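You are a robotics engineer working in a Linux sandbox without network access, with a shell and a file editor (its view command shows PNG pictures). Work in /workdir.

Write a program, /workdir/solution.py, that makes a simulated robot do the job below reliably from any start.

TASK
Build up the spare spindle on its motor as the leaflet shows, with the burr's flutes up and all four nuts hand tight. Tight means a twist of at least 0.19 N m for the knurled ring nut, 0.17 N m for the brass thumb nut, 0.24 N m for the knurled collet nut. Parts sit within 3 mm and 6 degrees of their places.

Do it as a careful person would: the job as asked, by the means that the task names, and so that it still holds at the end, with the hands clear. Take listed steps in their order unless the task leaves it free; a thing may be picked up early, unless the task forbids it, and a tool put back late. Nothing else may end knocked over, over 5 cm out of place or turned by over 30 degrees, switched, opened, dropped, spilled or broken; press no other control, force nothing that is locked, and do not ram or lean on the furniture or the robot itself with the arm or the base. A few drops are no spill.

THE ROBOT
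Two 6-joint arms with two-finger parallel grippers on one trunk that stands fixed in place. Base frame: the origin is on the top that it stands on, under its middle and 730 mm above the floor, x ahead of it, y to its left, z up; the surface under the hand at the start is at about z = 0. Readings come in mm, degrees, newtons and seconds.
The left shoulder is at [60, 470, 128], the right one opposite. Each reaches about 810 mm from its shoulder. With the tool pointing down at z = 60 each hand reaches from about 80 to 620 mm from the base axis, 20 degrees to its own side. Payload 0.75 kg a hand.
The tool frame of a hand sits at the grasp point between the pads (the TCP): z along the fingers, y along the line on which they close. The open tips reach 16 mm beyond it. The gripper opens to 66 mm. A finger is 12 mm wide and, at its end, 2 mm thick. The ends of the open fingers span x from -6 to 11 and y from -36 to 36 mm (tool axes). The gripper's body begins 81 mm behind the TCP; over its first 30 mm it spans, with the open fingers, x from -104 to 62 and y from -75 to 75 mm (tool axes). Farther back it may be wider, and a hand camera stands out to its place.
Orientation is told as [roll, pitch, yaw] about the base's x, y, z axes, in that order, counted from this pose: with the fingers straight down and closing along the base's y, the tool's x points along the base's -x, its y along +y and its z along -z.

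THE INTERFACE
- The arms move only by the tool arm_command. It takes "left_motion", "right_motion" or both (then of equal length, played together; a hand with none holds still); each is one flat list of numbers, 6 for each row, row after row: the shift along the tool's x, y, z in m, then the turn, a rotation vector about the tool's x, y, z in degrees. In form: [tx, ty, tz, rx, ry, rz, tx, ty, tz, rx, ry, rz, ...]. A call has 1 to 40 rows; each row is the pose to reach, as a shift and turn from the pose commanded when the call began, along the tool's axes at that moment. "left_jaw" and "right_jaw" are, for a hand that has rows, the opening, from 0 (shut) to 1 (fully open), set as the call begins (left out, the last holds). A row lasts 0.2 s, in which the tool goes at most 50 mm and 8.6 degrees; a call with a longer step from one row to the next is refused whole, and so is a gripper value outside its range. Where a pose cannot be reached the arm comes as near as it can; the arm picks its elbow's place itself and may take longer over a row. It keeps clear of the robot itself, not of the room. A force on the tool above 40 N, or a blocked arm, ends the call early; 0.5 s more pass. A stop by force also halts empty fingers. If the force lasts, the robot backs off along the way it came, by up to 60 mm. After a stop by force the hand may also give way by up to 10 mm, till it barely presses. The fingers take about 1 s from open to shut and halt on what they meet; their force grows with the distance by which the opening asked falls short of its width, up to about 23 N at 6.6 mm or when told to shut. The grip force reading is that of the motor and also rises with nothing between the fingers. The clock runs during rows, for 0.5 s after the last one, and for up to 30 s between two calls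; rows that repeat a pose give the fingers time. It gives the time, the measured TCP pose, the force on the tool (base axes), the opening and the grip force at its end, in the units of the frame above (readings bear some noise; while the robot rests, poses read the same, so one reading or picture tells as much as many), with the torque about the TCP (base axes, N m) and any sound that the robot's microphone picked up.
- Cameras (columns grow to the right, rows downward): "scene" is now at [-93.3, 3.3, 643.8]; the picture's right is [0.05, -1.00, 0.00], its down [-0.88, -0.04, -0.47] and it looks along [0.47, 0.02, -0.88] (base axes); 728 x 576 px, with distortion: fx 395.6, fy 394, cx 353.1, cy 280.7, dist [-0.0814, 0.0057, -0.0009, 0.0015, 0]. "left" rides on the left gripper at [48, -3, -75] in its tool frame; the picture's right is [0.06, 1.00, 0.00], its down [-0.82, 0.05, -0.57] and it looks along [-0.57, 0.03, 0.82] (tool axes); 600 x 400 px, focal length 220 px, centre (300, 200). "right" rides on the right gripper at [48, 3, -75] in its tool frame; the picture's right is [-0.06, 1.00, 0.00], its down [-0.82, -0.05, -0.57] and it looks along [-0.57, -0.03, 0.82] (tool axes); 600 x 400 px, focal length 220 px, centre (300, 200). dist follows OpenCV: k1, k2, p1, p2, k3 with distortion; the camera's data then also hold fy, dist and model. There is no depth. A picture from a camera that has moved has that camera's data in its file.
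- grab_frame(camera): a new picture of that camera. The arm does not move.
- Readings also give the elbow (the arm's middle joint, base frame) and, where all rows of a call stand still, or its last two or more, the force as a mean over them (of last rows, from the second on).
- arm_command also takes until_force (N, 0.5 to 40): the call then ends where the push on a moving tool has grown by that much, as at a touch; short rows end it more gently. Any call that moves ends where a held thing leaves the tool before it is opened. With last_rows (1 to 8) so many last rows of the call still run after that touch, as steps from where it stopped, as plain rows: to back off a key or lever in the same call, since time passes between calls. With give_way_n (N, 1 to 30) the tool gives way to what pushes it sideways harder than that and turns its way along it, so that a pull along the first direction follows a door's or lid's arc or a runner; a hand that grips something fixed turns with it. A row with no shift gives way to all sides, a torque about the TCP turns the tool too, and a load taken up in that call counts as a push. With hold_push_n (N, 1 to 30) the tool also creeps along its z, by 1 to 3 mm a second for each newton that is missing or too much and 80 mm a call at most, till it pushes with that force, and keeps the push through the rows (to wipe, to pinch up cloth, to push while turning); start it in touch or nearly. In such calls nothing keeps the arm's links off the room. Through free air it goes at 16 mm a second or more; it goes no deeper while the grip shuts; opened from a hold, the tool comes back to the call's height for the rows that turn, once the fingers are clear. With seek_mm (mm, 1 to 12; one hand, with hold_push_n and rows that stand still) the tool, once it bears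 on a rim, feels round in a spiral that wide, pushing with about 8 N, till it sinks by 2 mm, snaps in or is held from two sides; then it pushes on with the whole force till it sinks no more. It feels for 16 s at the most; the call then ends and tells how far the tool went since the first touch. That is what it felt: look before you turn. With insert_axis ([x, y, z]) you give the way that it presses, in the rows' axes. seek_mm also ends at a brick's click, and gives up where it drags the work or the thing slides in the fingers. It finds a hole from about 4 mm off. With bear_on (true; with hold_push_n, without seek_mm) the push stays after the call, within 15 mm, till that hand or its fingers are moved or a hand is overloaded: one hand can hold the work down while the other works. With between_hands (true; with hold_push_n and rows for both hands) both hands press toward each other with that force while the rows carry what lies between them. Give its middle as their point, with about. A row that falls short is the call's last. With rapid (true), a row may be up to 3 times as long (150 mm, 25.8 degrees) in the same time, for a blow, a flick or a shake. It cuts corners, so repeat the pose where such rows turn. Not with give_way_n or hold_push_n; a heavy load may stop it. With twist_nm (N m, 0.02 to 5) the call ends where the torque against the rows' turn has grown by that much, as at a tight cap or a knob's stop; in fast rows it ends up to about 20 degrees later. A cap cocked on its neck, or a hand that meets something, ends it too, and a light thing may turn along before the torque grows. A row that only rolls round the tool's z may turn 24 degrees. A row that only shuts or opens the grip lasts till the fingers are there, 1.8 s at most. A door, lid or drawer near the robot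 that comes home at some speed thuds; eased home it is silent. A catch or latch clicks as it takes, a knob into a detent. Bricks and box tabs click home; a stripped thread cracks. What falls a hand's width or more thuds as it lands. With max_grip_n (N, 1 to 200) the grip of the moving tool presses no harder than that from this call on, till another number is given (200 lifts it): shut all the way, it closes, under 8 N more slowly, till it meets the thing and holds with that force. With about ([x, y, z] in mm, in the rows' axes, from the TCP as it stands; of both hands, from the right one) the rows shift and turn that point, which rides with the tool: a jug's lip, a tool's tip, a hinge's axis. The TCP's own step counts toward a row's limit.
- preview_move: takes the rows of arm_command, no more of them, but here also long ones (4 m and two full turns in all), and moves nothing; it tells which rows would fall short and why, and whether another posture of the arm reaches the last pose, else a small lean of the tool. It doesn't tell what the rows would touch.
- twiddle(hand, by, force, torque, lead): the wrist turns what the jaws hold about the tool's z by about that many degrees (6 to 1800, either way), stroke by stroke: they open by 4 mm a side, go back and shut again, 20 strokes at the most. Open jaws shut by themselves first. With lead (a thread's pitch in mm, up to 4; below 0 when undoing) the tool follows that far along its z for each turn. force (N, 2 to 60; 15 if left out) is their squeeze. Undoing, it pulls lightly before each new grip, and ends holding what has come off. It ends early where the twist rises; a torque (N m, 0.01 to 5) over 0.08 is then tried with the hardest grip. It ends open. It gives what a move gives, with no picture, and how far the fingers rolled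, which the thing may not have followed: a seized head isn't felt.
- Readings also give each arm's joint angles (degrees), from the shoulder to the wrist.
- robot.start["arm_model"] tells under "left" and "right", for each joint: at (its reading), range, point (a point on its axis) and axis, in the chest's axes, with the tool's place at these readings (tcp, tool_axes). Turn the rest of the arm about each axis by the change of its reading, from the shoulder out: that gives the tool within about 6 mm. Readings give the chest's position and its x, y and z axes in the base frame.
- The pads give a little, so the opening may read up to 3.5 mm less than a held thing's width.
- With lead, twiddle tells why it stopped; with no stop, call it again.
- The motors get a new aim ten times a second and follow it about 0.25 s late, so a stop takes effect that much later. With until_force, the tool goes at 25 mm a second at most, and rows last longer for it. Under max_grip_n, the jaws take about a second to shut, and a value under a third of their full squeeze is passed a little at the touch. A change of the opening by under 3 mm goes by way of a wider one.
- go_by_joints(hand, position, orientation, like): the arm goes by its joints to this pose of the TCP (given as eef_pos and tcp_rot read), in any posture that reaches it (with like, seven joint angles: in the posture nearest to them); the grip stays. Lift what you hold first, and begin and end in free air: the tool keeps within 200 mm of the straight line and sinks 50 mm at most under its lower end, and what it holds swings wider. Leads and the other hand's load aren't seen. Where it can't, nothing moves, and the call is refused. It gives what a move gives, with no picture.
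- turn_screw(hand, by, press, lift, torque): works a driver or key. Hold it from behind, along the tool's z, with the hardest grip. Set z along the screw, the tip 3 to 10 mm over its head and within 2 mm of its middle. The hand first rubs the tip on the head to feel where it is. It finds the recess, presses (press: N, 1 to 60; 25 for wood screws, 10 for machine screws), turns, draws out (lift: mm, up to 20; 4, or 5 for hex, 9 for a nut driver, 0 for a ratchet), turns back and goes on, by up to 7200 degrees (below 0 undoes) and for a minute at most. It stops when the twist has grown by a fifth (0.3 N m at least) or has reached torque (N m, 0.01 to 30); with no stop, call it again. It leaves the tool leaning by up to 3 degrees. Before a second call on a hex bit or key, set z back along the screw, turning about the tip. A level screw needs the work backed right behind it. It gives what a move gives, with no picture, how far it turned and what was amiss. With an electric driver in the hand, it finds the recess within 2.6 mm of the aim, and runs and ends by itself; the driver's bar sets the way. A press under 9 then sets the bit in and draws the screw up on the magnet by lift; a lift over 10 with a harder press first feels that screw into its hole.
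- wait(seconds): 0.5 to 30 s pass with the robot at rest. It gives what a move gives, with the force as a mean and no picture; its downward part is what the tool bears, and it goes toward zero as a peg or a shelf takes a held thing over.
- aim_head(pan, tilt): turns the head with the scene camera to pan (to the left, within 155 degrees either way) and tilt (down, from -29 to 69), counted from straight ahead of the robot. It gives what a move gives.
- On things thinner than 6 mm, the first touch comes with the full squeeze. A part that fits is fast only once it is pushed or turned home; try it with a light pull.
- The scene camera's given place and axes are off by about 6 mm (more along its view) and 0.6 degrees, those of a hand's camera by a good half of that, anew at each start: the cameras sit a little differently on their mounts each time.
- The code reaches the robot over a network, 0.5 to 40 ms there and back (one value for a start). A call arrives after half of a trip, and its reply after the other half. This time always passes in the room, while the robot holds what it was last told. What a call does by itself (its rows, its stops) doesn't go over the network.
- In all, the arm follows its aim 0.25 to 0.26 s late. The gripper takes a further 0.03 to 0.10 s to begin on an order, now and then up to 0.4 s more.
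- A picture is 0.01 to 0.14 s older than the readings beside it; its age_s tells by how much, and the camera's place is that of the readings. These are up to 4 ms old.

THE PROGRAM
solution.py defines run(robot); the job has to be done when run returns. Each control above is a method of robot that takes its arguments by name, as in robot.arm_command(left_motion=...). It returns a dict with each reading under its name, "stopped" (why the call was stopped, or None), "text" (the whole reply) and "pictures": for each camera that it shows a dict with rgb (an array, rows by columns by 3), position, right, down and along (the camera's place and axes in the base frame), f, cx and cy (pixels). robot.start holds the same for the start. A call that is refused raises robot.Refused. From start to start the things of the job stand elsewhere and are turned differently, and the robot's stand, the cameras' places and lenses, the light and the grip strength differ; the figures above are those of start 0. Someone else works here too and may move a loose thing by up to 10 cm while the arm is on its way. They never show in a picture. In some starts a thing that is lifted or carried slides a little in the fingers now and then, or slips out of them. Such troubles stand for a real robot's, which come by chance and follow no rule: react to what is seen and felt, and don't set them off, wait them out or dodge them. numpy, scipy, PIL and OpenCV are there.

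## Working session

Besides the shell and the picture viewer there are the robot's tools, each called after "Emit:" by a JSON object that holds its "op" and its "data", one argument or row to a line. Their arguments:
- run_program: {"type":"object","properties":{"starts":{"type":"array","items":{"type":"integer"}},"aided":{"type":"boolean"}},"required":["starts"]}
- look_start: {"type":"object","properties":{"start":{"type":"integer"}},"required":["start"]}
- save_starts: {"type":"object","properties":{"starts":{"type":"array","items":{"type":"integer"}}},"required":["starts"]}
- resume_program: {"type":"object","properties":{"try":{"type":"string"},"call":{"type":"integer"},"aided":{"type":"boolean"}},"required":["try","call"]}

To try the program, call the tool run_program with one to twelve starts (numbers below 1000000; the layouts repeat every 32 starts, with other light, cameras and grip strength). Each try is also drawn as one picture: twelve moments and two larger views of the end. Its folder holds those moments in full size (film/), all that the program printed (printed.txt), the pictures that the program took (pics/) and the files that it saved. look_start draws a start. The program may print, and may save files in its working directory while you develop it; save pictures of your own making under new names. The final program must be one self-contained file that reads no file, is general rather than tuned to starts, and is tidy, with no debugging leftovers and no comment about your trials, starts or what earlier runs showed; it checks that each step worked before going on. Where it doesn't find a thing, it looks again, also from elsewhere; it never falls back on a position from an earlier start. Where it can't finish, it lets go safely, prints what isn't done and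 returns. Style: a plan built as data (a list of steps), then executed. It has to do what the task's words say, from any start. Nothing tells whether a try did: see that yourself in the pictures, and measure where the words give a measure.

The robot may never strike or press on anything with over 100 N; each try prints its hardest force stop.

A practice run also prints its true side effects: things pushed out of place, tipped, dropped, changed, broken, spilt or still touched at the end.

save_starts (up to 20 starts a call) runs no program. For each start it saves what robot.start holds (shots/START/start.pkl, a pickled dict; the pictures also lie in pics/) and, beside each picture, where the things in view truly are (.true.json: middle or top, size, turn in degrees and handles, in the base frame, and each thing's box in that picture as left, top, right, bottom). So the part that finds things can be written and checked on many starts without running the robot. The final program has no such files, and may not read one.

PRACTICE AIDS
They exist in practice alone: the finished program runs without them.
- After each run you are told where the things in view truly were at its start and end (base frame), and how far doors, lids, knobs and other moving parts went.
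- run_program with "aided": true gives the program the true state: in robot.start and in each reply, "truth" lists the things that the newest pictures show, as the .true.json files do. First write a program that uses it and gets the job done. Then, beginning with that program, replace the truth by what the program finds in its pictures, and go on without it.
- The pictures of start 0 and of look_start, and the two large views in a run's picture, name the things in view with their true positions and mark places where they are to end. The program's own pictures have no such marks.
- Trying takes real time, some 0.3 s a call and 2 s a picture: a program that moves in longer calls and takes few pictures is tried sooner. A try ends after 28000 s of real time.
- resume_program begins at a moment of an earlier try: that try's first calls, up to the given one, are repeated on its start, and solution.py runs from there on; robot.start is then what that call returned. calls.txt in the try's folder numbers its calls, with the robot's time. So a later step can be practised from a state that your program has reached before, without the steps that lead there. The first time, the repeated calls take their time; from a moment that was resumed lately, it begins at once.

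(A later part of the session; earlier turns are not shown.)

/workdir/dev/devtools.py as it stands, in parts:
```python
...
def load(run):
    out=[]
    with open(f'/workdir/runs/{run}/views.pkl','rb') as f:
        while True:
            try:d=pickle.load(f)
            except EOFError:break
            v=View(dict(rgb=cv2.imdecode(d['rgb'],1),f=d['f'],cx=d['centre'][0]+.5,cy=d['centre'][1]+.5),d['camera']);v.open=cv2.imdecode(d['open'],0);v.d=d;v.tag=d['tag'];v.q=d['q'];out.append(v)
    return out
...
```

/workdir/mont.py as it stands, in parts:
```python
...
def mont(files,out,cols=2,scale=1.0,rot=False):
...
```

```bash
cd /workdir/runs; ls 007_start8; wc 007_start8/out.txt; cat 007_start8/solution.py | head -50; sed -n '1,30p' 007_start8/out.txt | cut -c1-200; ls 009_start40; cat 009_start40/solution.py | head -40
```

```text
calls.txt
film
film.png
log.jsonl
out.txt
pics
printed.txt
solution.py
  71  819 4247 007_start8/out.txt
import sys; sys.path.insert(0,'/workdir/dev')
from kin0 import *
def run(robot):
    d=Dev(robot); h='left'; out=open('out.txt','w')
    def err(T):
        A=tcp(d.r,h);return T[:3,3]-A[:3,3],rv(T[:3,:3]@A[:3,:3].T)
    def show(tag,T):
        e,w=err(T);print(tag,e.round(1),w.round(1),'F',d.r[h+'_wrist_force'],file=out)
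    def wait(t): d.r=robot.wait(seconds=t)
    def corr(T,g=1.,hold=0):
        e,w=err(T);C=d.cmd[h];d.rows(h,[pose(Rot.from_rotvec(g*w,degrees=True).as_matrix()@C[:3,:3],C[:3,3]+g*e)]*(1+hold))
    d.move(h,pose(rpy2R([0,0,-60]),[250,250,300]),hold=0)
    A=pose(rpy2R([0,0,-60]),[290,40,250]);B=pose(rpy2R([0,0,-30]),[300,250,150])
    for T in (A,B):
        if T is B: d.move(h,pose(rpy2R([0,0,-60]),[250,250,280]),hold=0)
        d.move(h,T,hold=0);show('arrive',T)
        for i in range(4): wait(.5);show(' wait',T)
        wait(3);show(' wait3',T)
        for i in range(2): corr(T);show(' corr',T);wait(.5);show(' wait',T)
        wait(2);show(' wait2',T)
        for dp in([1,0,0],[0,-2,0],[0,0,-15],[0,0,15]):
            T=pose(T[:3,:3],T[:3,3]+dp);C=d.cmd[h];d.rows(h,[pose(C[:3,:3],C[:3,3]+dp)]);show('step %s'%dp,T);wait(.5);show(' wait',T);wait(1.5);show(' wait1.5',T)
    print(d.r['text'][:0],robot.preview_move(left_motion=[0,0,0.01,0,0,0])['text'][:400],file=out)
    # touch the mat
    d.move(h,pose(rpy2R([0,0,-30]),[300,300,50]),hold=2,jaw=0.2);wait(1);print('z',d.r[h+'_eef_pos'],d.r[h+'_wrist_force'],file=out)
    for f in (3,6):
        C=d.cmd[h];r=d.rows(h,[pose(C[:3,:3],C[:3,3]-(0,0,3*i)) for i in range(1,13)],until_force=f);print('touch',f,r['stopped'],r[h+'_eef_pos'],r[h+'_wrist_force'],r['time'],file=out)
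        d.cmd[h]=tcp(r,h);wait(1);print(' wait',d.r[h+'_eef_pos'],d.r[h+'_wrist_force'],file=out)
        C=d.cmd[h]
        for k in (3,6,9):
            r=d.rows(h,[pose(C[:3,:3],C[:3,3]-(0,0,k))]*3);print('  push',k,r[h+'_eef_pos'],r[h+'_tcp_rot'],r[h+'_wrist_force'],file=out)
        d.move(h,pose(rpy2R([0,0,-30]),[300,300,50]),hold=2);print('z',d.r[h+'_eef_pos'],d.r[h+'_wrist_force'],file=out)
    r=d.rows(h,[d.cmd[h]]*15,hold_push_n=5);print(r['text'][:300],r[h+'_eef_pos'],r[h+'_wrist_force'],file=out)
    r=d.rows(h,[d.cmd[h]]*2);print(r[h+'_eef_pos'],r[h+'_wrist_force'],file=out)
arrive [ 0.9 -0.3 -1.3] [-0.3 -0.1  0.1] F [-4.2, 8.4, -4.9]
 wait [ 0.6  0.4 -2.1] [-0.1  0.   0.1] F [-3.7, 9.5, -4.6]
 wait [ 0.5  0.5 -2.1] [-0.1  0.   0.1] F [-5.5, 8.5, -4.8]
 wait [ 0.4  0.6 -2.1] [-0.1  0.   0.1] F [-5.2, 10.1, -5.6]
 wait [ 0.4  0.8 -2.1] [-0.1  0.   0.1] F [-5.6, 8.9, -4.7]
 wait3 [ 0.3  1.1 -2. ] [-0.1  0.   0.1] F [-3.7, 6.8, -3.6]
 corr [0.1 1.4 0.6] [-0.2 -0.   0.1] F [3.1, -4.7, 4.1]
 wait [0.1 1.3 0.8] [-0.2 -0.   0.1] F [2.4, -5.5, 3.5]
 corr [-0.1  1.3  9.1] [-0.7 -0.2  0. ] F [6.0, -10.8, 4.7]
 wait [-0.4  1.2  9.4] [-0.7 -0.2  0. ] F [4.4, -8.5, 3.7]
 wait2 [-0.4  1.   9.1] [-0.7 -0.2  0. ] F [5.5, -9.7, 4.3]
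step [1, 0, 0] [0.5 1.  8.9] [-0.7 -0.2  0. ] F [0.4, -1.9, -1.9]
 wait [0.5 1.  8.6] [-0.7 -0.2  0. ] F [0.5, -1.6, -1.3]
 wait1.5 [0.6 1.1 8.1] [-0.6 -0.2  0. ] F [0.2, -1.3, -0.4]
step [0, -2, 0] [ 0.3 -1.3  7.3] [-0.5 -0.2  0. ] F [-2.9, 4.3, -4.4]
 wait [ 0.3 -1.3  7. ] [-0.5 -0.2  0. ] F [-1.9, 4.1, -3.6]
 wait1.5 [ 0.3 -0.8  6.5] [-0.4 -0.1 -0.1] F [-1.3, 2.9, -2.7]
step [0, 0, -15] [-0.6  0.6 10.4] [-0.9 -0.3  0. ] F [5.3, -11.2, 3.7]
 wait [-0.6  0.5 10.4] [-0.7 -0.3  0. ] F [5.8, -11.5, 4.2]
 wait1.5 [-0.5  0.3 10.2] [-0.7 -0.3  0. ] F [4.9, -9.8, 3.7]
step [0, 0, 15] [ 0.6 -1.7  4.8] [-0.1  0.   0. ] F [-4.0, 6.4, -4.5]
 wait [ 0.4 -1.6  4. ] [-0.1  0.   0. ] F [-3.0, 6.6, -4.1]
 wait1.5 [ 0.3 -1.5  3.7] [-0.1  0.1  0. ] F [-2.5, 5.1, -3.5]
arrive [-0.3  1.4 -4.8] [0.5 0.7 0.5] F [0.3, 0.3, 1.5]
 wait [-0.5  1.4 -4.1] [0.5 0.7 0.5] F [1.0, -0.4, 1.9]
 wait [-0.4  1.4 -3.9] [0.5 0.6 0.5] F [-0.9, -0.2, 2.2]
 wait [-0.3  1.3 -3.7] [0.5 0.6 0.5] F [0.0, 0.3, 2.5]
 wait [ 0.1  1.3 -3.3] [0.7 0.5 0.4] F [-0.5, 1.0, 1.4]
 wait3 [ 0.2  1.2 -2.8] [0.6 0.5 0.3] F [-0.5, 0.5, 1.5]
 corr [ 0.5  0.  -0.7] [-0.1  0.  -0.1] F [-0.6, 0.1, 0.5]
calls.jsonl
calls.txt
film
film.png
fric.pkl
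log.txt
pics
printed.txt
solution.py
import sys;sys.path.insert(0,'/workdir/dev')
from devtools import *
def run(robot):
    robot=Rec(robot);stand=shift(-290,-30)
    A={h:Arm(robot,h,stand) for h in HANDS};B=[Body(RIG,np.eye(4))]+fixtures(stand);rng=np.random.default_rng(1);out=[]
    for h in HANDS:A[h].follow(route(A[h],RESTS[h],B,margin=50))
    def both(qs,tag):
        call={}
        for h in HANDS:
            a=A[h];Ts=[link_poses(a.shoulder,a.base+q)[-1] for q in qs];call[h+'_motion']=(np.array([between(a.aim,T) for T in Ts])*(1e-3,1e-3,1e-3,1,1,1)).ravel().tolist();a.aim=Ts[-1]
        r=robot.arm_command(**call)
        for h in HANDS:A[h].note(r)
        out.append((tag,r['time'],np.array(qs),[A[h].q-A[h].base for h in HANDS],[A[h].base for h in HANDS]))
    for ql,qr in(((-30,14,66,0,100,10),(20,0,110,10,60,-20)),((-25,-5,115,15,55,-40),(25,20,70,0,90,30))):
        for h,q in zip(HANDS,(ql,qr)):
            a=A[h];a.base=np.array(q,float);a.follow(postures([a.q,a.base]))
        x=np.zeros(6)
        both([x-2],'go');both([x-1,x],'go')
        for i in range(3):both([x],'wait')
        for s in(-1,1):
            for i in range(12):x=x+s*.13;both([x],'ramp')
        for i in range(36):x=np.clip(x+rng.normal(size=6)*.5,-1.6,1.6);both([x],'rand')
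        for i in range(6):
            x=rng.normal(size=6)*.5;both([x+s*np.array([.6,1,1,.8,.8,.8]) for s in(1,1,-.75,-.75,.5,.5,-.3,-.3,0)],'dither')
    pickle.dump(out,open('fric.pkl','wb'))
```

```bash
cd /workdir; export OPENBLAS_NUM_THREADS=1; cat > /tmp/t.py <<'E'
import sys,os;sys.path.insert(0,'/workdir/dev');os.chdir('/tmp')
from devtools import *
O=pickle.load(open('/workdir/runs/009_start40/fric.pkl','rb'))
for o in O[:44]:print(o[0],o[2][-1],' L',o[3][0],' R',o[3][1])
E
python /tmp/t.py | sed 's/  */ /g'
```

```text
go [-2. -2. -2. -2. -2. -2.] L [-1.57 -0.86 -1.57 -2.38 -1.66 -1.53] R [-1.92 -0.99 -1.6 -2.06 -1.71 -1.92]
go [0. 0. 0. 0. 0. 0.] L [ 0.07 -0.36 -0.28 -0.68 -0.26 -0.05] R [-0.14 -0.16 -0.65 -0.48 0.15 -0.18]
wait [0. 0. 0. 0. 0. 0.] L [ 0.08 -0.31 -0.23 -0.64 -0.16 0.07] R [-0.15 -0.12 -0.66 -0.41 0.24 -0.22]
wait [0. 0. 0. 0. 0. 0.] L [ 0.09 -0.35 -0.13 -0.64 -0.21 0.08] R [-0.14 -0.12 -0.62 -0.4 0.2 -0.22]
wait [0. 0. 0. 0. 0. 0.] L [ 0.08 -0.28 -0.22 -0.62 -0.1 -0.03] R [-0.13 -0.1 -0.63 -0.45 0.29 -0.18]
ramp [-0.13 -0.13 -0.13 -0.13 -0.13 -0.13] L [ 0.09 -0.3 -0.15 -0.62 -0.15 -0.02] R [-0.15 -0.11 -0.6 -0.46 0.25 -0.1 ]
ramp [-0.26 -0.26 -0.26 -0.26 -0.26 -0.26] L [ 0.07 -0.28 -0.19 -0.62 -0.14 0.06] R [-0.12 -0.1 -0.59 -0.66 0.17 -0.07]
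ramp [-0.39 -0.39 -0.39 -0.39 -0.39 -0.39] L [-0.05 -0.27 -0.18 -0.64 -0.26 -0.16] R [-0.15 -0.06 -0.55 -0.79 -0.15 -0.06]
ramp [-0.52 -0.52 -0.52 -0.52 -0.52 -0.52] L [-0.04 -0.36 -0.04 -0.99 -0.55 -0.2 ] R [-0.26 -0.11 -0.55 -0.96 -0.15 -0.17]
ramp [-0.65 -0.65 -0.65 -0.65 -0.65 -0.65] L [-0.3 -0.29 -0.2 -0.94 -0.78 -0.45] R [-0.64 -0.07 -0.62 -0.9 -0.47 -0.79]
ramp [-0.78 -0.78 -0.78 -0.78 -0.78 -0.78] L [-0.38 -0.31 -0.15 -0.95 -0.91 -0.53] R [-0.65 -0.06 -0.62 -1.09 -0.53 -0.81]
ramp [-0.91 -0.91 -0.91 -0.91 -0.91 -0.91] L [-0.6 -0.33 -0.33 -0.96 -0.81 -0.86] R [-0.74 -0.1 -0.58 -1.05 -0.63 -0.82]
ramp [-1.04 -1.04 -1.04 -1.04 -1.04 -1.04] L [-0.59 -0.29 -0.41 -1.39 -0.9 -1.01] R [-0.92 -0.14 -0.59 -1.1 -0.79 -1.17]
ramp [-1.17 -1.17 -1.17 -1.17 -1.17 -1.17] L [-0.61 -0.38 -0.42 -1.57 -1.29 -1.06] R [-1.03 -0.16 -0.98 -1.55 -0.72 -1.11]
ramp [-1.3 -1.3 -1.3 -1.3 -1.3 -1.3] L [-0.77 -0.47 -0.52 -1.7 -1.27 -1.04] R [-1.13 -0.41 -1. -1.48 -1.15 -1.25]
ramp [-1.43 -1.43 -1.43 -1.43 -1.43 -1.43] L [-0.96 -0.51 -0.92 -1.77 -1.34 -1.34] R [-1.13 -0.41 -0.99 -1.86 -1.29 -1.24]
ramp [-1.56 -1.56 -1.56 -1.56 -1.56 -1.56] L [-1.12 -0.63 -1.01 -1.91 -1.41 -1.41] R [-1.37 -0.44 -1.17 -1.82 -1.25 -1.57]
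ramp [-1.43 -1.43 -1.43 -1.43 -1.43 -1.43] L [-1.14 -0.72 -0.91 -1.93 -1.52 -1.43] R [-1.38 -0.48 -1.2 -1.84 -1.41 -1.58]
ramp [-1.3 -1.3 -1.3 -1.3 -1.3 -1.3] L [-1.12 -0.73 -0.93 -1.83 -1.5 -1.4 ] R [-1.37 -0.49 -1.23 -1.85 -1.37 -1.55]
ramp [-1.17 -1.17 -1.17 -1.17 -1.17 -1.17] L [-0.85 -0.73 -0.82 -1.82 -1.5 -1.23] R [-1.16 -0.45 -1.32 -1.86 -1.25 -0.86]
ramp [-1.04 -1.04 -1.04 -1.04 -1.04 -1.04] L [-0.86 -0.75 -0.83 -1.58 -1.21 -1.21] R [-1. -0.48 -1.24 -1.76 -1.27 -0.85]
ramp [-0.91 -0.91 -0.91 -0.91 -0.91 -0.91] L [-0.83 -0.78 -0.62 -1.46 -1.31 -1.16] R [-0.88 -0.55 -1.2 -1.66 -0.99 -0.78]
ramp [-0.78 -0.78 -0.78 -0.78 -0.78 -0.78] L [-0.51 -0.78 -0.58 -1.44 -1.14 -0.94] R [-0.77 -0.53 -1.06 -1.52 -1.02 -0.66]
ramp [-0.65 -0.65 -0.65 -0.65 -0.65 -0.65] L [-0.53 -0.76 -0.55 -1.19 -0.83 -0.52] R [-0.76 -0.55 -1.03 -1.11 -0.7 -0.65]
ramp [-0.52 -0.52 -0.52 -0.52 -0.52 -0.52] L [-0.42 -0.73 -0.6 -0.85 -0.66 -0.56] R [-0.72 -0.57 -0.89 -0.8 -0.73 -0.69]
ramp [-0.39 -0.39 -0.39 -0.39 -0.39 -0.39] L [-0.36 -0.72 -0.47 -0.89 -0.39 -0.51] R [-0.48 -0.51 -0.7 -0.8 -0.59 -0.37]
ramp [-0.26 -0.26 -0.26 -0.26 -0.26 -0.26] L [-0.14 -0.68 -0.14 -0.83 -0.36 -0.18] R [-0.31 -0.4 -0.51 -0.81 -0.19 0.01]
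ramp [-0.13 -0.13 -0.13 -0.13 -0.13 -0.13] L [ 0.02 -0.43 -0.06 -0.92 -0.06 -0.03] R [-0.24 -0.39 -0.4 -0.51 -0.22 0. ]
ramp [0. 0. 0. 0. 0. 0.] L [ 0.07 -0.35 -0.06 -0.59 0.01 0.07] R [-0.06 -0.22 -0.08 -0.52 -0.23 0.35]
rand [ 0.17 0.41 0.17 -0.65 0.45 0.22] L [ 0.21 -0.1 0.04 -1. 0.23 0.13] R [ 0.01 0.26 -0.1 -0.8 0.31 0.19]
rand [-0.1 0.7 0.35 -0.5 0.47 0.5 ] L [ 0.28 0.09 0.47 -1.09 0.25 0.49] R [ 0.06 0.7 -0.03 -0.83 0.39 0.53]
rand [-0.46 0.62 0.11 -0.21 0.49 0.35] L [ 0.13 0.37 0.51 -0.97 0.53 0.55] R [-0.27 0.69 -0.09 -0.67 0.6 0.54]
rand [-0.85 0.49 0.11 -0.34 1.13 0.85] L [-0.32 0.37 0.5 -0.92 0.73 0.9 ] R [-0.64 0.72 -0.07 -0.61 1.3 0.61]
rand [-1.6 -0.45 0.02 -0.55 1.24 0.96] L [-1.05 0.4 0.42 -0.91 1.39 0.96] R [-1.25 0.33 -0.05 -0.99 1.42 1.21]
rand [-0.54 -1.01 -0.17 0.47 1.56 1.29] L [-0.35 -0.01 0.6 -0.12 1.38 1.32] R [-0.63 -0.08 -0.01 -0.15 1.66 1.44]
rand [-0.8 -1.6 -0.08 0.52 0.95 0.95] L [-0.3 -0.65 0.27 -0.06 1.1 1.39] R [-0.62 -0.68 -0.05 0.18 1.06 1.05]
rand [-0.83 -1.6 -0.13 0.57 0.97 0.7 ] L [-0.35 -0.71 0.26 0.02 1.06 1.35] R [-0.62 -0.69 -0.06 0.18 1.08 1.06]
rand [-0.54 -1.15 0.03 0.16 1.33 0.45] L [-0.33 -0.82 0.39 -0.08 1.05 0.85] R [-0.65 -0.67 -0.08 0.12 1.22 0.67]
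rand [-0.1 -1.6 0.49 0.15 0.71 0.29] L [-0.06 -0.84 0.58 -0.24 0.61 0.39] R [-0.19 -0.69 0. -0.21 1.17 0.7 ]
rand [-0.07 -1.46 -0. -0.4 0.81 0.06] L [ 0.04 -0.94 0.57 -0.63 0.89 0.22] R [-0.12 -0.66 -0.07 -0.66 1. 0.59]
rand [ 0.05 -1.08 -0.83 -0.28 1.42 -0.09] L [ 0.19 -0.81 0.17 -0.77 0.98 0.15] R [-0.11 -0.72 -0.19 -0.49 1.2 -0.24]
rand [-0.36 -0.71 -0.7 0.17 1.25 -0.83] L [ 0.2 -0.86 -0.23 -0.57 1.39 -0.31] R [-0.14 -0.72 -0.3 -0.4 1.29 -0.6 ]
rand [-0.41 -0.93 -0.31 0.27 0.43 -1.43] L [ 0.16 -0.86 -0.26 -0.45 0.89 -0.82] R [-0.23 -0.76 -0.26 -0.38 0.56 -0.95]
rand [ 0.03 -0.59 -0.63 0.27 0.66 -1.19] L [ 0.15 -0.83 -0.33 -0.27 0.8 -1. ] R [-0.2 -0.72 -0.28 -0.22 0.5 -1.12]
```

```bash
cd /workdir; export OPENBLAS_NUM_THREADS=1; python dev/resid.py 013_start27 27 -9 200 | sed 's/  */ /g'; python - <<'E'
import json
for l in open('/workdir/runs/013_start27/calls.jsonl'):
    d=json.loads(l)
    if 137<d['n']<146 and 'left_eef_pos' in d:print(d['n'],d['left_eef_pos'],d['left_wrist_force'],d['left_wrist_torque'],d['left_finger_gap'],d['extra'])
E
cat > /tmp/t.py <<'E'
import sys,os;sys.path.insert(0,'/workdir/dev');os.chdir('/tmp')
from devtools import *
V=[v for v in load('013_start27') if v.tag in('a','t','after')][-7:-3]+[v for v in load('013_start32') if v.tag in('t','after')][2:6]
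mont([np.ascontiguousarray(v.rgb[::-1,::-1][40:340,130:470]) for v in V],'/tmp/m.png',4,1)
E
python /tmp/t.py
```

```text
137 r 17 0 [ 51. -460. 45.] dp [ 1.6 0. -0.3] dr [ 0.6 -0.4 0.1] dq [-0.8 -0. 0.1 0.6 -0.5 -0.7]
138 l 22 2 [ -46. -409. -56.] dp [-4.2 -3. 3.1] dr [-3.2 -1.4 -0.3] dq [-0.9 -2. 2.8 0.7 -4.2 -0.7]
140 l 8 0 [ 4. -0. -35.] dp [-3.6 -3.4 -1.6] dr [-2.7 -1.5 -0.4] dq [-0.9 -1.8 3.1 0.7 -4.3 -0.6]
141 l 3 0 [-2. -1. -9.] dp [-1.1 -5. 0.4] dr [-2.9 -1.5 0. ] dq [-0.6 -1.5 2.3 0.7 -4. -0.7]
142 l 1 0 [ 1. 0. -0.] dp [-2. -5.3 0.4] dr [-2.8 -1.6 -0. ] dq [-0.7 -1.4 2.1 0.8 -3.9 -0.8]
143 l 1 0 [-0. -0. -0.] dp [-1.9 -5.3 0.3] dr [-2.8 -1.6 0.1] dq [-0.7 -1.4 2.2 0.8 -3.9 -0.9]
144 l 1 0 [-0. -0. -0.] dp [-2.1 -4.5 -0. ] dr [-2.5 -1.6 -0.3] dq [-0.7 -1.3 2.1 0.8 -3.6 -0.6]
155 l 40 0 [-5. -2. 31.] dp [ 4.3 3.4 -1.4] dr [ 7.5 0.3 -174.2] dq [ 4.8 -11.7 18.2 -9.9 -20.5 178.3]
156 l 28 2 [-2. 2. 19.] dp [ 8.3 3.3 -4.7] dr [ 7.3 0.9 -173.9] dq [ 2.1 -21.4 34.5 -2.7 -37.5 175. ]
138 [186.6, 22.6, 225.0] [1.2, -1.1, 3.9] [0.16, 0.07, -0.03] 65.7 []
140 [191.0, 21.7, 185.0] [-2.1, 7.9, -2.9] [-0.14, -0.08, 0.01] 52.1 []
141 [191.0, 19.0, 178.2] [-1.1, 3.1, -0.7] [-0.16, 0.0, -0.02] 52.1 []
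142 [191.0, 19.0, 178.2] [-0.6, 2.8, -0.6] [-0.22, 0.01, 0.02] 52.1 []
143 [191.0, 19.0, 178.1] [-0.6, 3.4, -1.3] [-0.17, 0.02, 0.0] 52.1 []
144 [190.7, 19.7, 177.8] [-1.2, 4.1, -0.3] [0.04, -0.07, 0.03] 52.1 []
145 [187.6, 24.0, 178.7] [1.2, -2.7, 2.5] [0.13, 0.05, 0.04] 65.6 ['fingers rolled: 153.0', 'strokes: 5']
```

View /tmp/m.png

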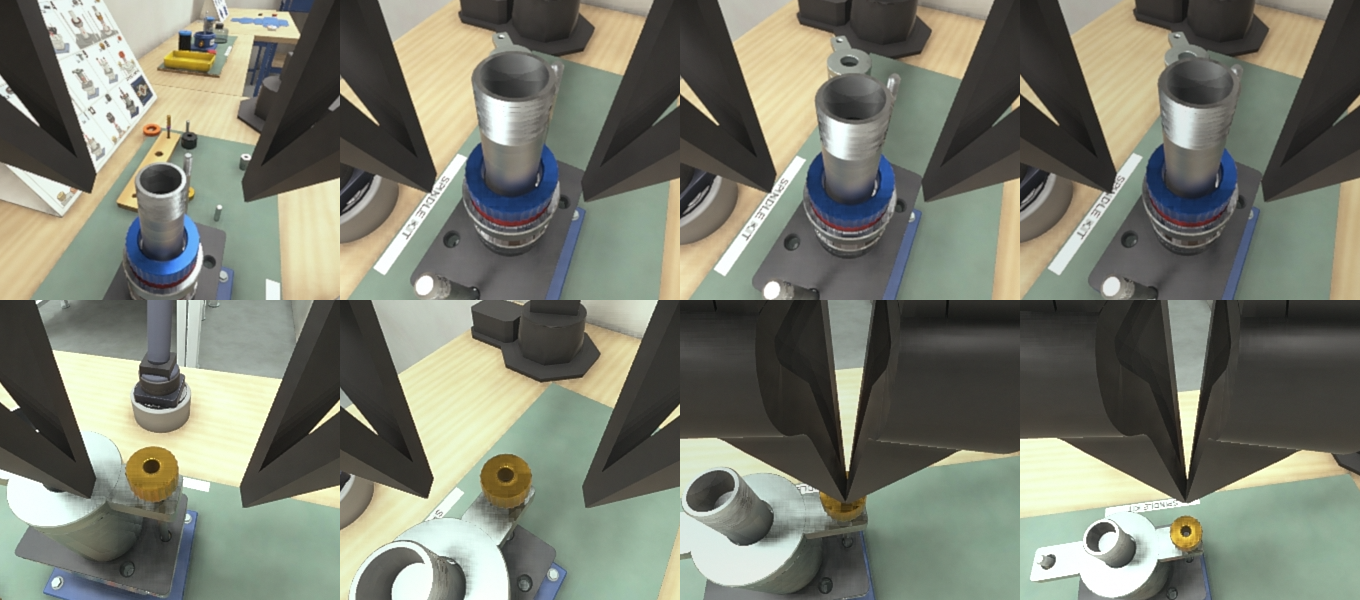

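```bash
cd /workdir; export OPENBLAS_NUM_THREADS=1; python dev/resid.py 013_start27 27 14 200 | grep " l " | sed 's/  */ /g; s/ dq.*//' | head -64 | paste - - ; grep -h "stopped in\|reach\|leant" runs/013_start27/log.txt | cut -c8-120
```

```text
28 l 14 2 [ 0. -74. -194.] dp [ 0.5 -2.2 0.5] dr [-0.7 -0.2 -0.4]	30 l 3 0 [ 8. -12. -37.] dp [ 1.7 -3.2 3.4] dr [-1. -0.6 -0.1]
31 l 2 0 [ 3. -4. -8.] dp [ 2.2 -2.7 3.9] dr [-1. -0.7 0. ]	32 l 1 0 [ 5. -1. 8.] dp [-3.8 -1.4 -3.1] dr [-0.4 0.8 -0.2]
33 l 1 0 [-1. 1. -1.] dp [-2. -1.7 -1.6] dr [-0.5 0.7 -0.2]	34 l 2 1 [0. 0. 0.] dp [-1.2 -1.9 -0.9] dr [-0.5 0.3 -0.1]
35 l 5 0 [ 1. -2. 48.] dp [-5.3 -0.2 -7.6] dr [-0.2 1.1 -0.5]	36 l 18 2 [ -65. -310. 178.] dp [ 1.2 -0.2 -6.5] dr [ 1.3 -0. 0.3]
38 l 3 0 [ 4. -2. -17.] dp [-1. 0.6 -0.2] dr [ 0.6 -0.6 -0.3]	39 l 1 0 [ 0. -1. -6.] dp [-1.7 0.9 2.3] dr [ 0.1 -0.7 -0.2]
40 l 1 0 [-1. 2. 14.] dp [ -0.4 -0.8 -11.2] dr [ 1.3 0.2 -0.2]	41 l 1 0 [-2. -0. 0.] dp [ 1. 0.2 -11.6] dr [1.5 0.3 0.3]
42 l 33 0 S [ -1. -2. -143.] dp [-0.2 -0.1 -0.2] dr [ 0.4 -0.2 -0. ]	44 l 32 0 S [ -2. -2. -130.] dp [-0. 1.1 0. ] dr [ 0.3 -0.3 -0. ]
46 l 8 0 [ 3. 2. -34.] dp [-2.3 -0.4 7. ] dr [ 0.2 -0.2 -0.7]	48 l 2 1 [0. 0. 0.] dp [ 0.1 -0.8 6.3] dr [-0.4 -0.5 -0.2]
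49 l 8 2 [12. 28. 61.] dp [-0.9 0.5 -4.4] dr [ 0.5 0.3 -0.1]	51 l 21 2 [ 179. 44. -119.] dp [ 0.4 -2.9 10. ] dr [-1. -0.3 -0.4]
53 l 4 0 [ -2. -25. -37.] dp [-2.3 1.1 4.7] dr [-0.2 0.3 0. ]	54 l 3 0 [ 1. -4. -8.] dp [-1.7 1.1 4.9] dr [-0. 0.3 0.1]
55 l 1 0 [-0. 4. -4.] dp [-0.5 -3.6 8.5] dr [-0.8 -0.3 -0.6]	56 l 1 0 [-2. -2. 5.] dp [ 1.2 -1.2 3. ] dr [-0.4 0.2 0.2]
57 l 2 1 [0. 0. 0.] dp [ 0.2 -1.6 2.7] dr [-0.3 0.1 -0.2]	58 l 6 0 [ 3. -2. 54.] dp [ -3.3 1.3 -10.3] dr [ 1. 1.4 -0.3]
59 l 19 2 [-198. -42. 190.] dp [ 0.4 -1.3 -2.6] dr [ 0.9 -0. -0.1]	61 l 3 0 [ 1. -4. -23.] dp [1.1 1.3 8.1] dr [-0.5 -0.4 0.2]
62 l 1 0 [-1. -0. -2.] dp [0.9 1.4 8.4] dr [-0.4 -0.7 0.1]	63 l 1 0 [ 2. 1. -1.] dp [-1. 0.9 7.4] dr [-0.4 -0.5 -0.3]
64 l 1 0 [-1. -2. 10.] dp [ 0.6 1.8 -1.9] dr [ 0.7 -0.2 0.1]	65 l 27 0 S [ -1. 2. -117.] dp [-0.5 -1.4 -0. ] dr [-0.9 -0.3 0.1]
67 l 2 1 [0. 0. 0.] dp [-1.2 1.6 -1.4] dr [ 0.3 -0.2 -0.2]	68 l 8 2 [-11. 26. 52.] dp [ 1.5 1.6 -8.9] dr [ 1.2 -0.3 0.3]
70 l 40 0 [-197. 219. -69.] dp [ 0.2 -1.7 2.1] dr [-1.3 -0.8 0. ]	71 l 6 2 [ 28. 33. -60.] dp [ 1.3 -2.9 1.1] dr [-1.1 -0.5 -0.3]
73 l 4 0 [ 17. 6. -34.] dp [-3.6 -4.2 11.5] dr [-1.3 -0.7 -0.2]	74 l 5 0 [ 6. 3. -10.] dp [-4.1 -4.9 11.1] dr [-1.4 -0.8 -0.3]
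75 l 1 0 [ 2. 2. -2.] dp [-3.9 -6.9 11.5] dr [-1.5 -0.9 -0.2]	76 l 1 0 [ 1. 1. -1.] dp [-4.3 -7.8 11.8] dr [-1.6 -0.7 -0.2]
77 l 2 1 [0. 0. 0.] dp [-3.4 -6.4 11.4] dr [-1.4 -0.7 -0.3]	78 l 6 0 [-1. -3. 53.] dp [-0.7 -0.6 6.4] dr [-0. -1.3 -0.1]
79 l 34 2 [ 157. -288. 194.] dp [-5.4 -2.3 6.1] dr [ 0.5 -0.3 0. ]	81 l 4 0 [ 5. 1. -24.] dp [-6.9 -0.2 15.4] dr [-0.6 -0.7 -0.4]
82 l 1 0 [ 1. 0. -2.] dp [-7.1 0. 14.7] dr [-0.7 -0.7 -0.4]	83 l 1 0 [ 1. -2. 3.] dp [-7.3 1.9 10.4] dr [-0.1 -0.4 -0. ]
84 l 1 0 [-0. 0. -2.] dp [-7.1 1.3 12.7] dr [-0.3 -0.4 0.2]	85 l 24 0 S [ -2. 4. -97.] dp [-5.8 -1.5 -2. ] dr [-0.8 -0.6 0.1]
87 l 9 0 S [ -2. 0. -51.] dp [-6.2 -2.3 -0.5] dr [-1.1 -0.5 -0.2]	89 l 2 1 [0. 0. 0.] dp [-5.5 -1.5 -0.3] dr [-0.9 -0.6 -0.1]
90 l 8 2 [-4. 28. 46.] dp [-7.5 -2.1 -7.8] dr [-0.2 -0.2 -0.4]	92 l 19 2 [ 268. 181. -159.] dp [ -5.6 -10.3 2.3] dr [-2. -0.3 -0.5]
94 l 4 0 [ 10. -5. -37.] dp [-7.6 -9.1 -1.2] dr [-1.8 0.3 -0.2]	95 l 2 0 [ 1. -1. -7.] dp [-6.8 -8.1 0.8] dr [-2.1 -0. -0. ]
96 l 1 0 [2. 2. 0.] dp [-8.2 -9.9 0.3] dr [-2. -0.1 0.1]	97 l 1 0 [1. 1. 0.] dp [ -8.9 -11. -0.1] dr [-2.1 0.3 0.2]
98 l 2 1 [0. 0. 0.] dp [-6.1 -7.1 -0.6] dr [-1.6 0.1 0.1]	99 l 5 0 [ 2. -0. 55.] dp [-10. -6. -16.1] dr [-1. 1.7 -0.5]
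100 l 22 2 [-282. -208. 187.] dp [-5.7 -3.6 -5.9] dr [-0.2 0. 0.2]	102 l 4 0 [ 5. -2. -24.] dp [-6.7 -1.4 6.4] dr [-1.6 -0.9 0. ]
103 l 1 0 [ 0. -1. 1.] dp [-7.6 -1. 2.6] dr [-1.3 -0.7 -0.3]	104 l 1 0 [ 0. -0. -0.] dp [-7.7 -0.6 3. ] dr [-1.3 -0.5 -0.3]
105 l 1 0 [-0. -0. -0.] dp [-6.9 -0.3 3.7] dr [-1.4 -0.5 -0.2]	106 l 21 0 S [ -1. 0. -84.] dp [-5.2 -3.2 0.1] dr [-0.4 -0.3 -0.2]
108 l 20 0 S [ -2. -2. -82.] dp [-5.2 -3.7 -0.5] dr [-0.5 -0.4 -0.2]	110 l 2 0 [-1. -3. -0.] dp [-4.1 -1.1 0.4] dr [-1.7 -0.9 -0.2]
   # 73 arm_command left hand out of reach, approached as far as the arm can: row 4 (row 4: the arm would meet th
```

```bash
cd /workdir/runs; grep -h -B3 "robot's body" 013_start27/log.txt 011_start*/log.txt | cut -c8-330 | head -12; python - <<'E'
import json,glob
for f in glob.glob('/workdir/runs/01[13]_*/calls.jsonl'):
  for l in open(f):
    d=json.loads(l)
    if any("robot's body" in e for e in d['extra']):print(f[14:25],d['n'],[ (k,d[k]) for k in d if 'joint' in k or 'eef' in k])
E
```

```text
 == brass spacer call 69
   grip left 4.7 29.99014048547451 [ 6.5  -0.   19.49] [-126.2    -4.75  147.2    22.31   62.12 -152.62] [-72.71   2.87 107.11  -4.67  39.69  13.38]
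   close left 0.95 [-1.32  0.98 -0.16  0.14 -0.42  0.08] 0.72 TRUE [-153.  293.    8.] tilt 0 yaw 130.0
   # 73 arm_command left hand out of reach, approached as far as the arm can: row 4 (row 4: the arm would meet the robot's body; short by 11.0 mm and 0.0 degrees)

 == brass spacer call 164
   # 165 arm_command the left wrist leant on something, up to 7 N | stops so far: 2, the hardest at 42 N
   close left 0.85 [ 1.81 -0.97  0.06  0.11 -0.39 -0.02] 0.72 TRUE [-153.  293.    8.] tilt 0 yaw 130.0
   # 167 arm_command left hand out of reach, approached as far as the arm can: row 4 (row 4: the arm would meet the robot's body; short by 10.0 mm and 0.0 degrees) | stops so far: 2, the hardest at 42 N
011_start27 167 [('left_eef_pos', [18.5, 309.6, 34.2]), ('left_joint angles', [128.1, -6.0, 0.0, 144.7, -21.3, 66.0, 152.7]), ('right_eef_pos', [259.8, -432.9, 269.4]), ('right_joint angles', [7.4, -31.5, 0.0, 111.2, 3.2, 96.4, -7.5]), ("left joints allow a turn about the tool's z of", [320.0, -20.0])]
013_start27 73 [('left_eef_pos', [19.2, 310.8, 37.5]), ('left_joint angles', [128.4, -6.3, 0.0, 144.4, -21.2, 67.4, 152.8]), ('right_eef_pos', [234.8, -434.4, 274.4]), ('right_joint angles', [10.8, -35.5, 0.0, 112.6, 0.6, 99.6, -0.8]), ("left joints allow a turn about the tool's z of", [320.0, -20.0])]
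```

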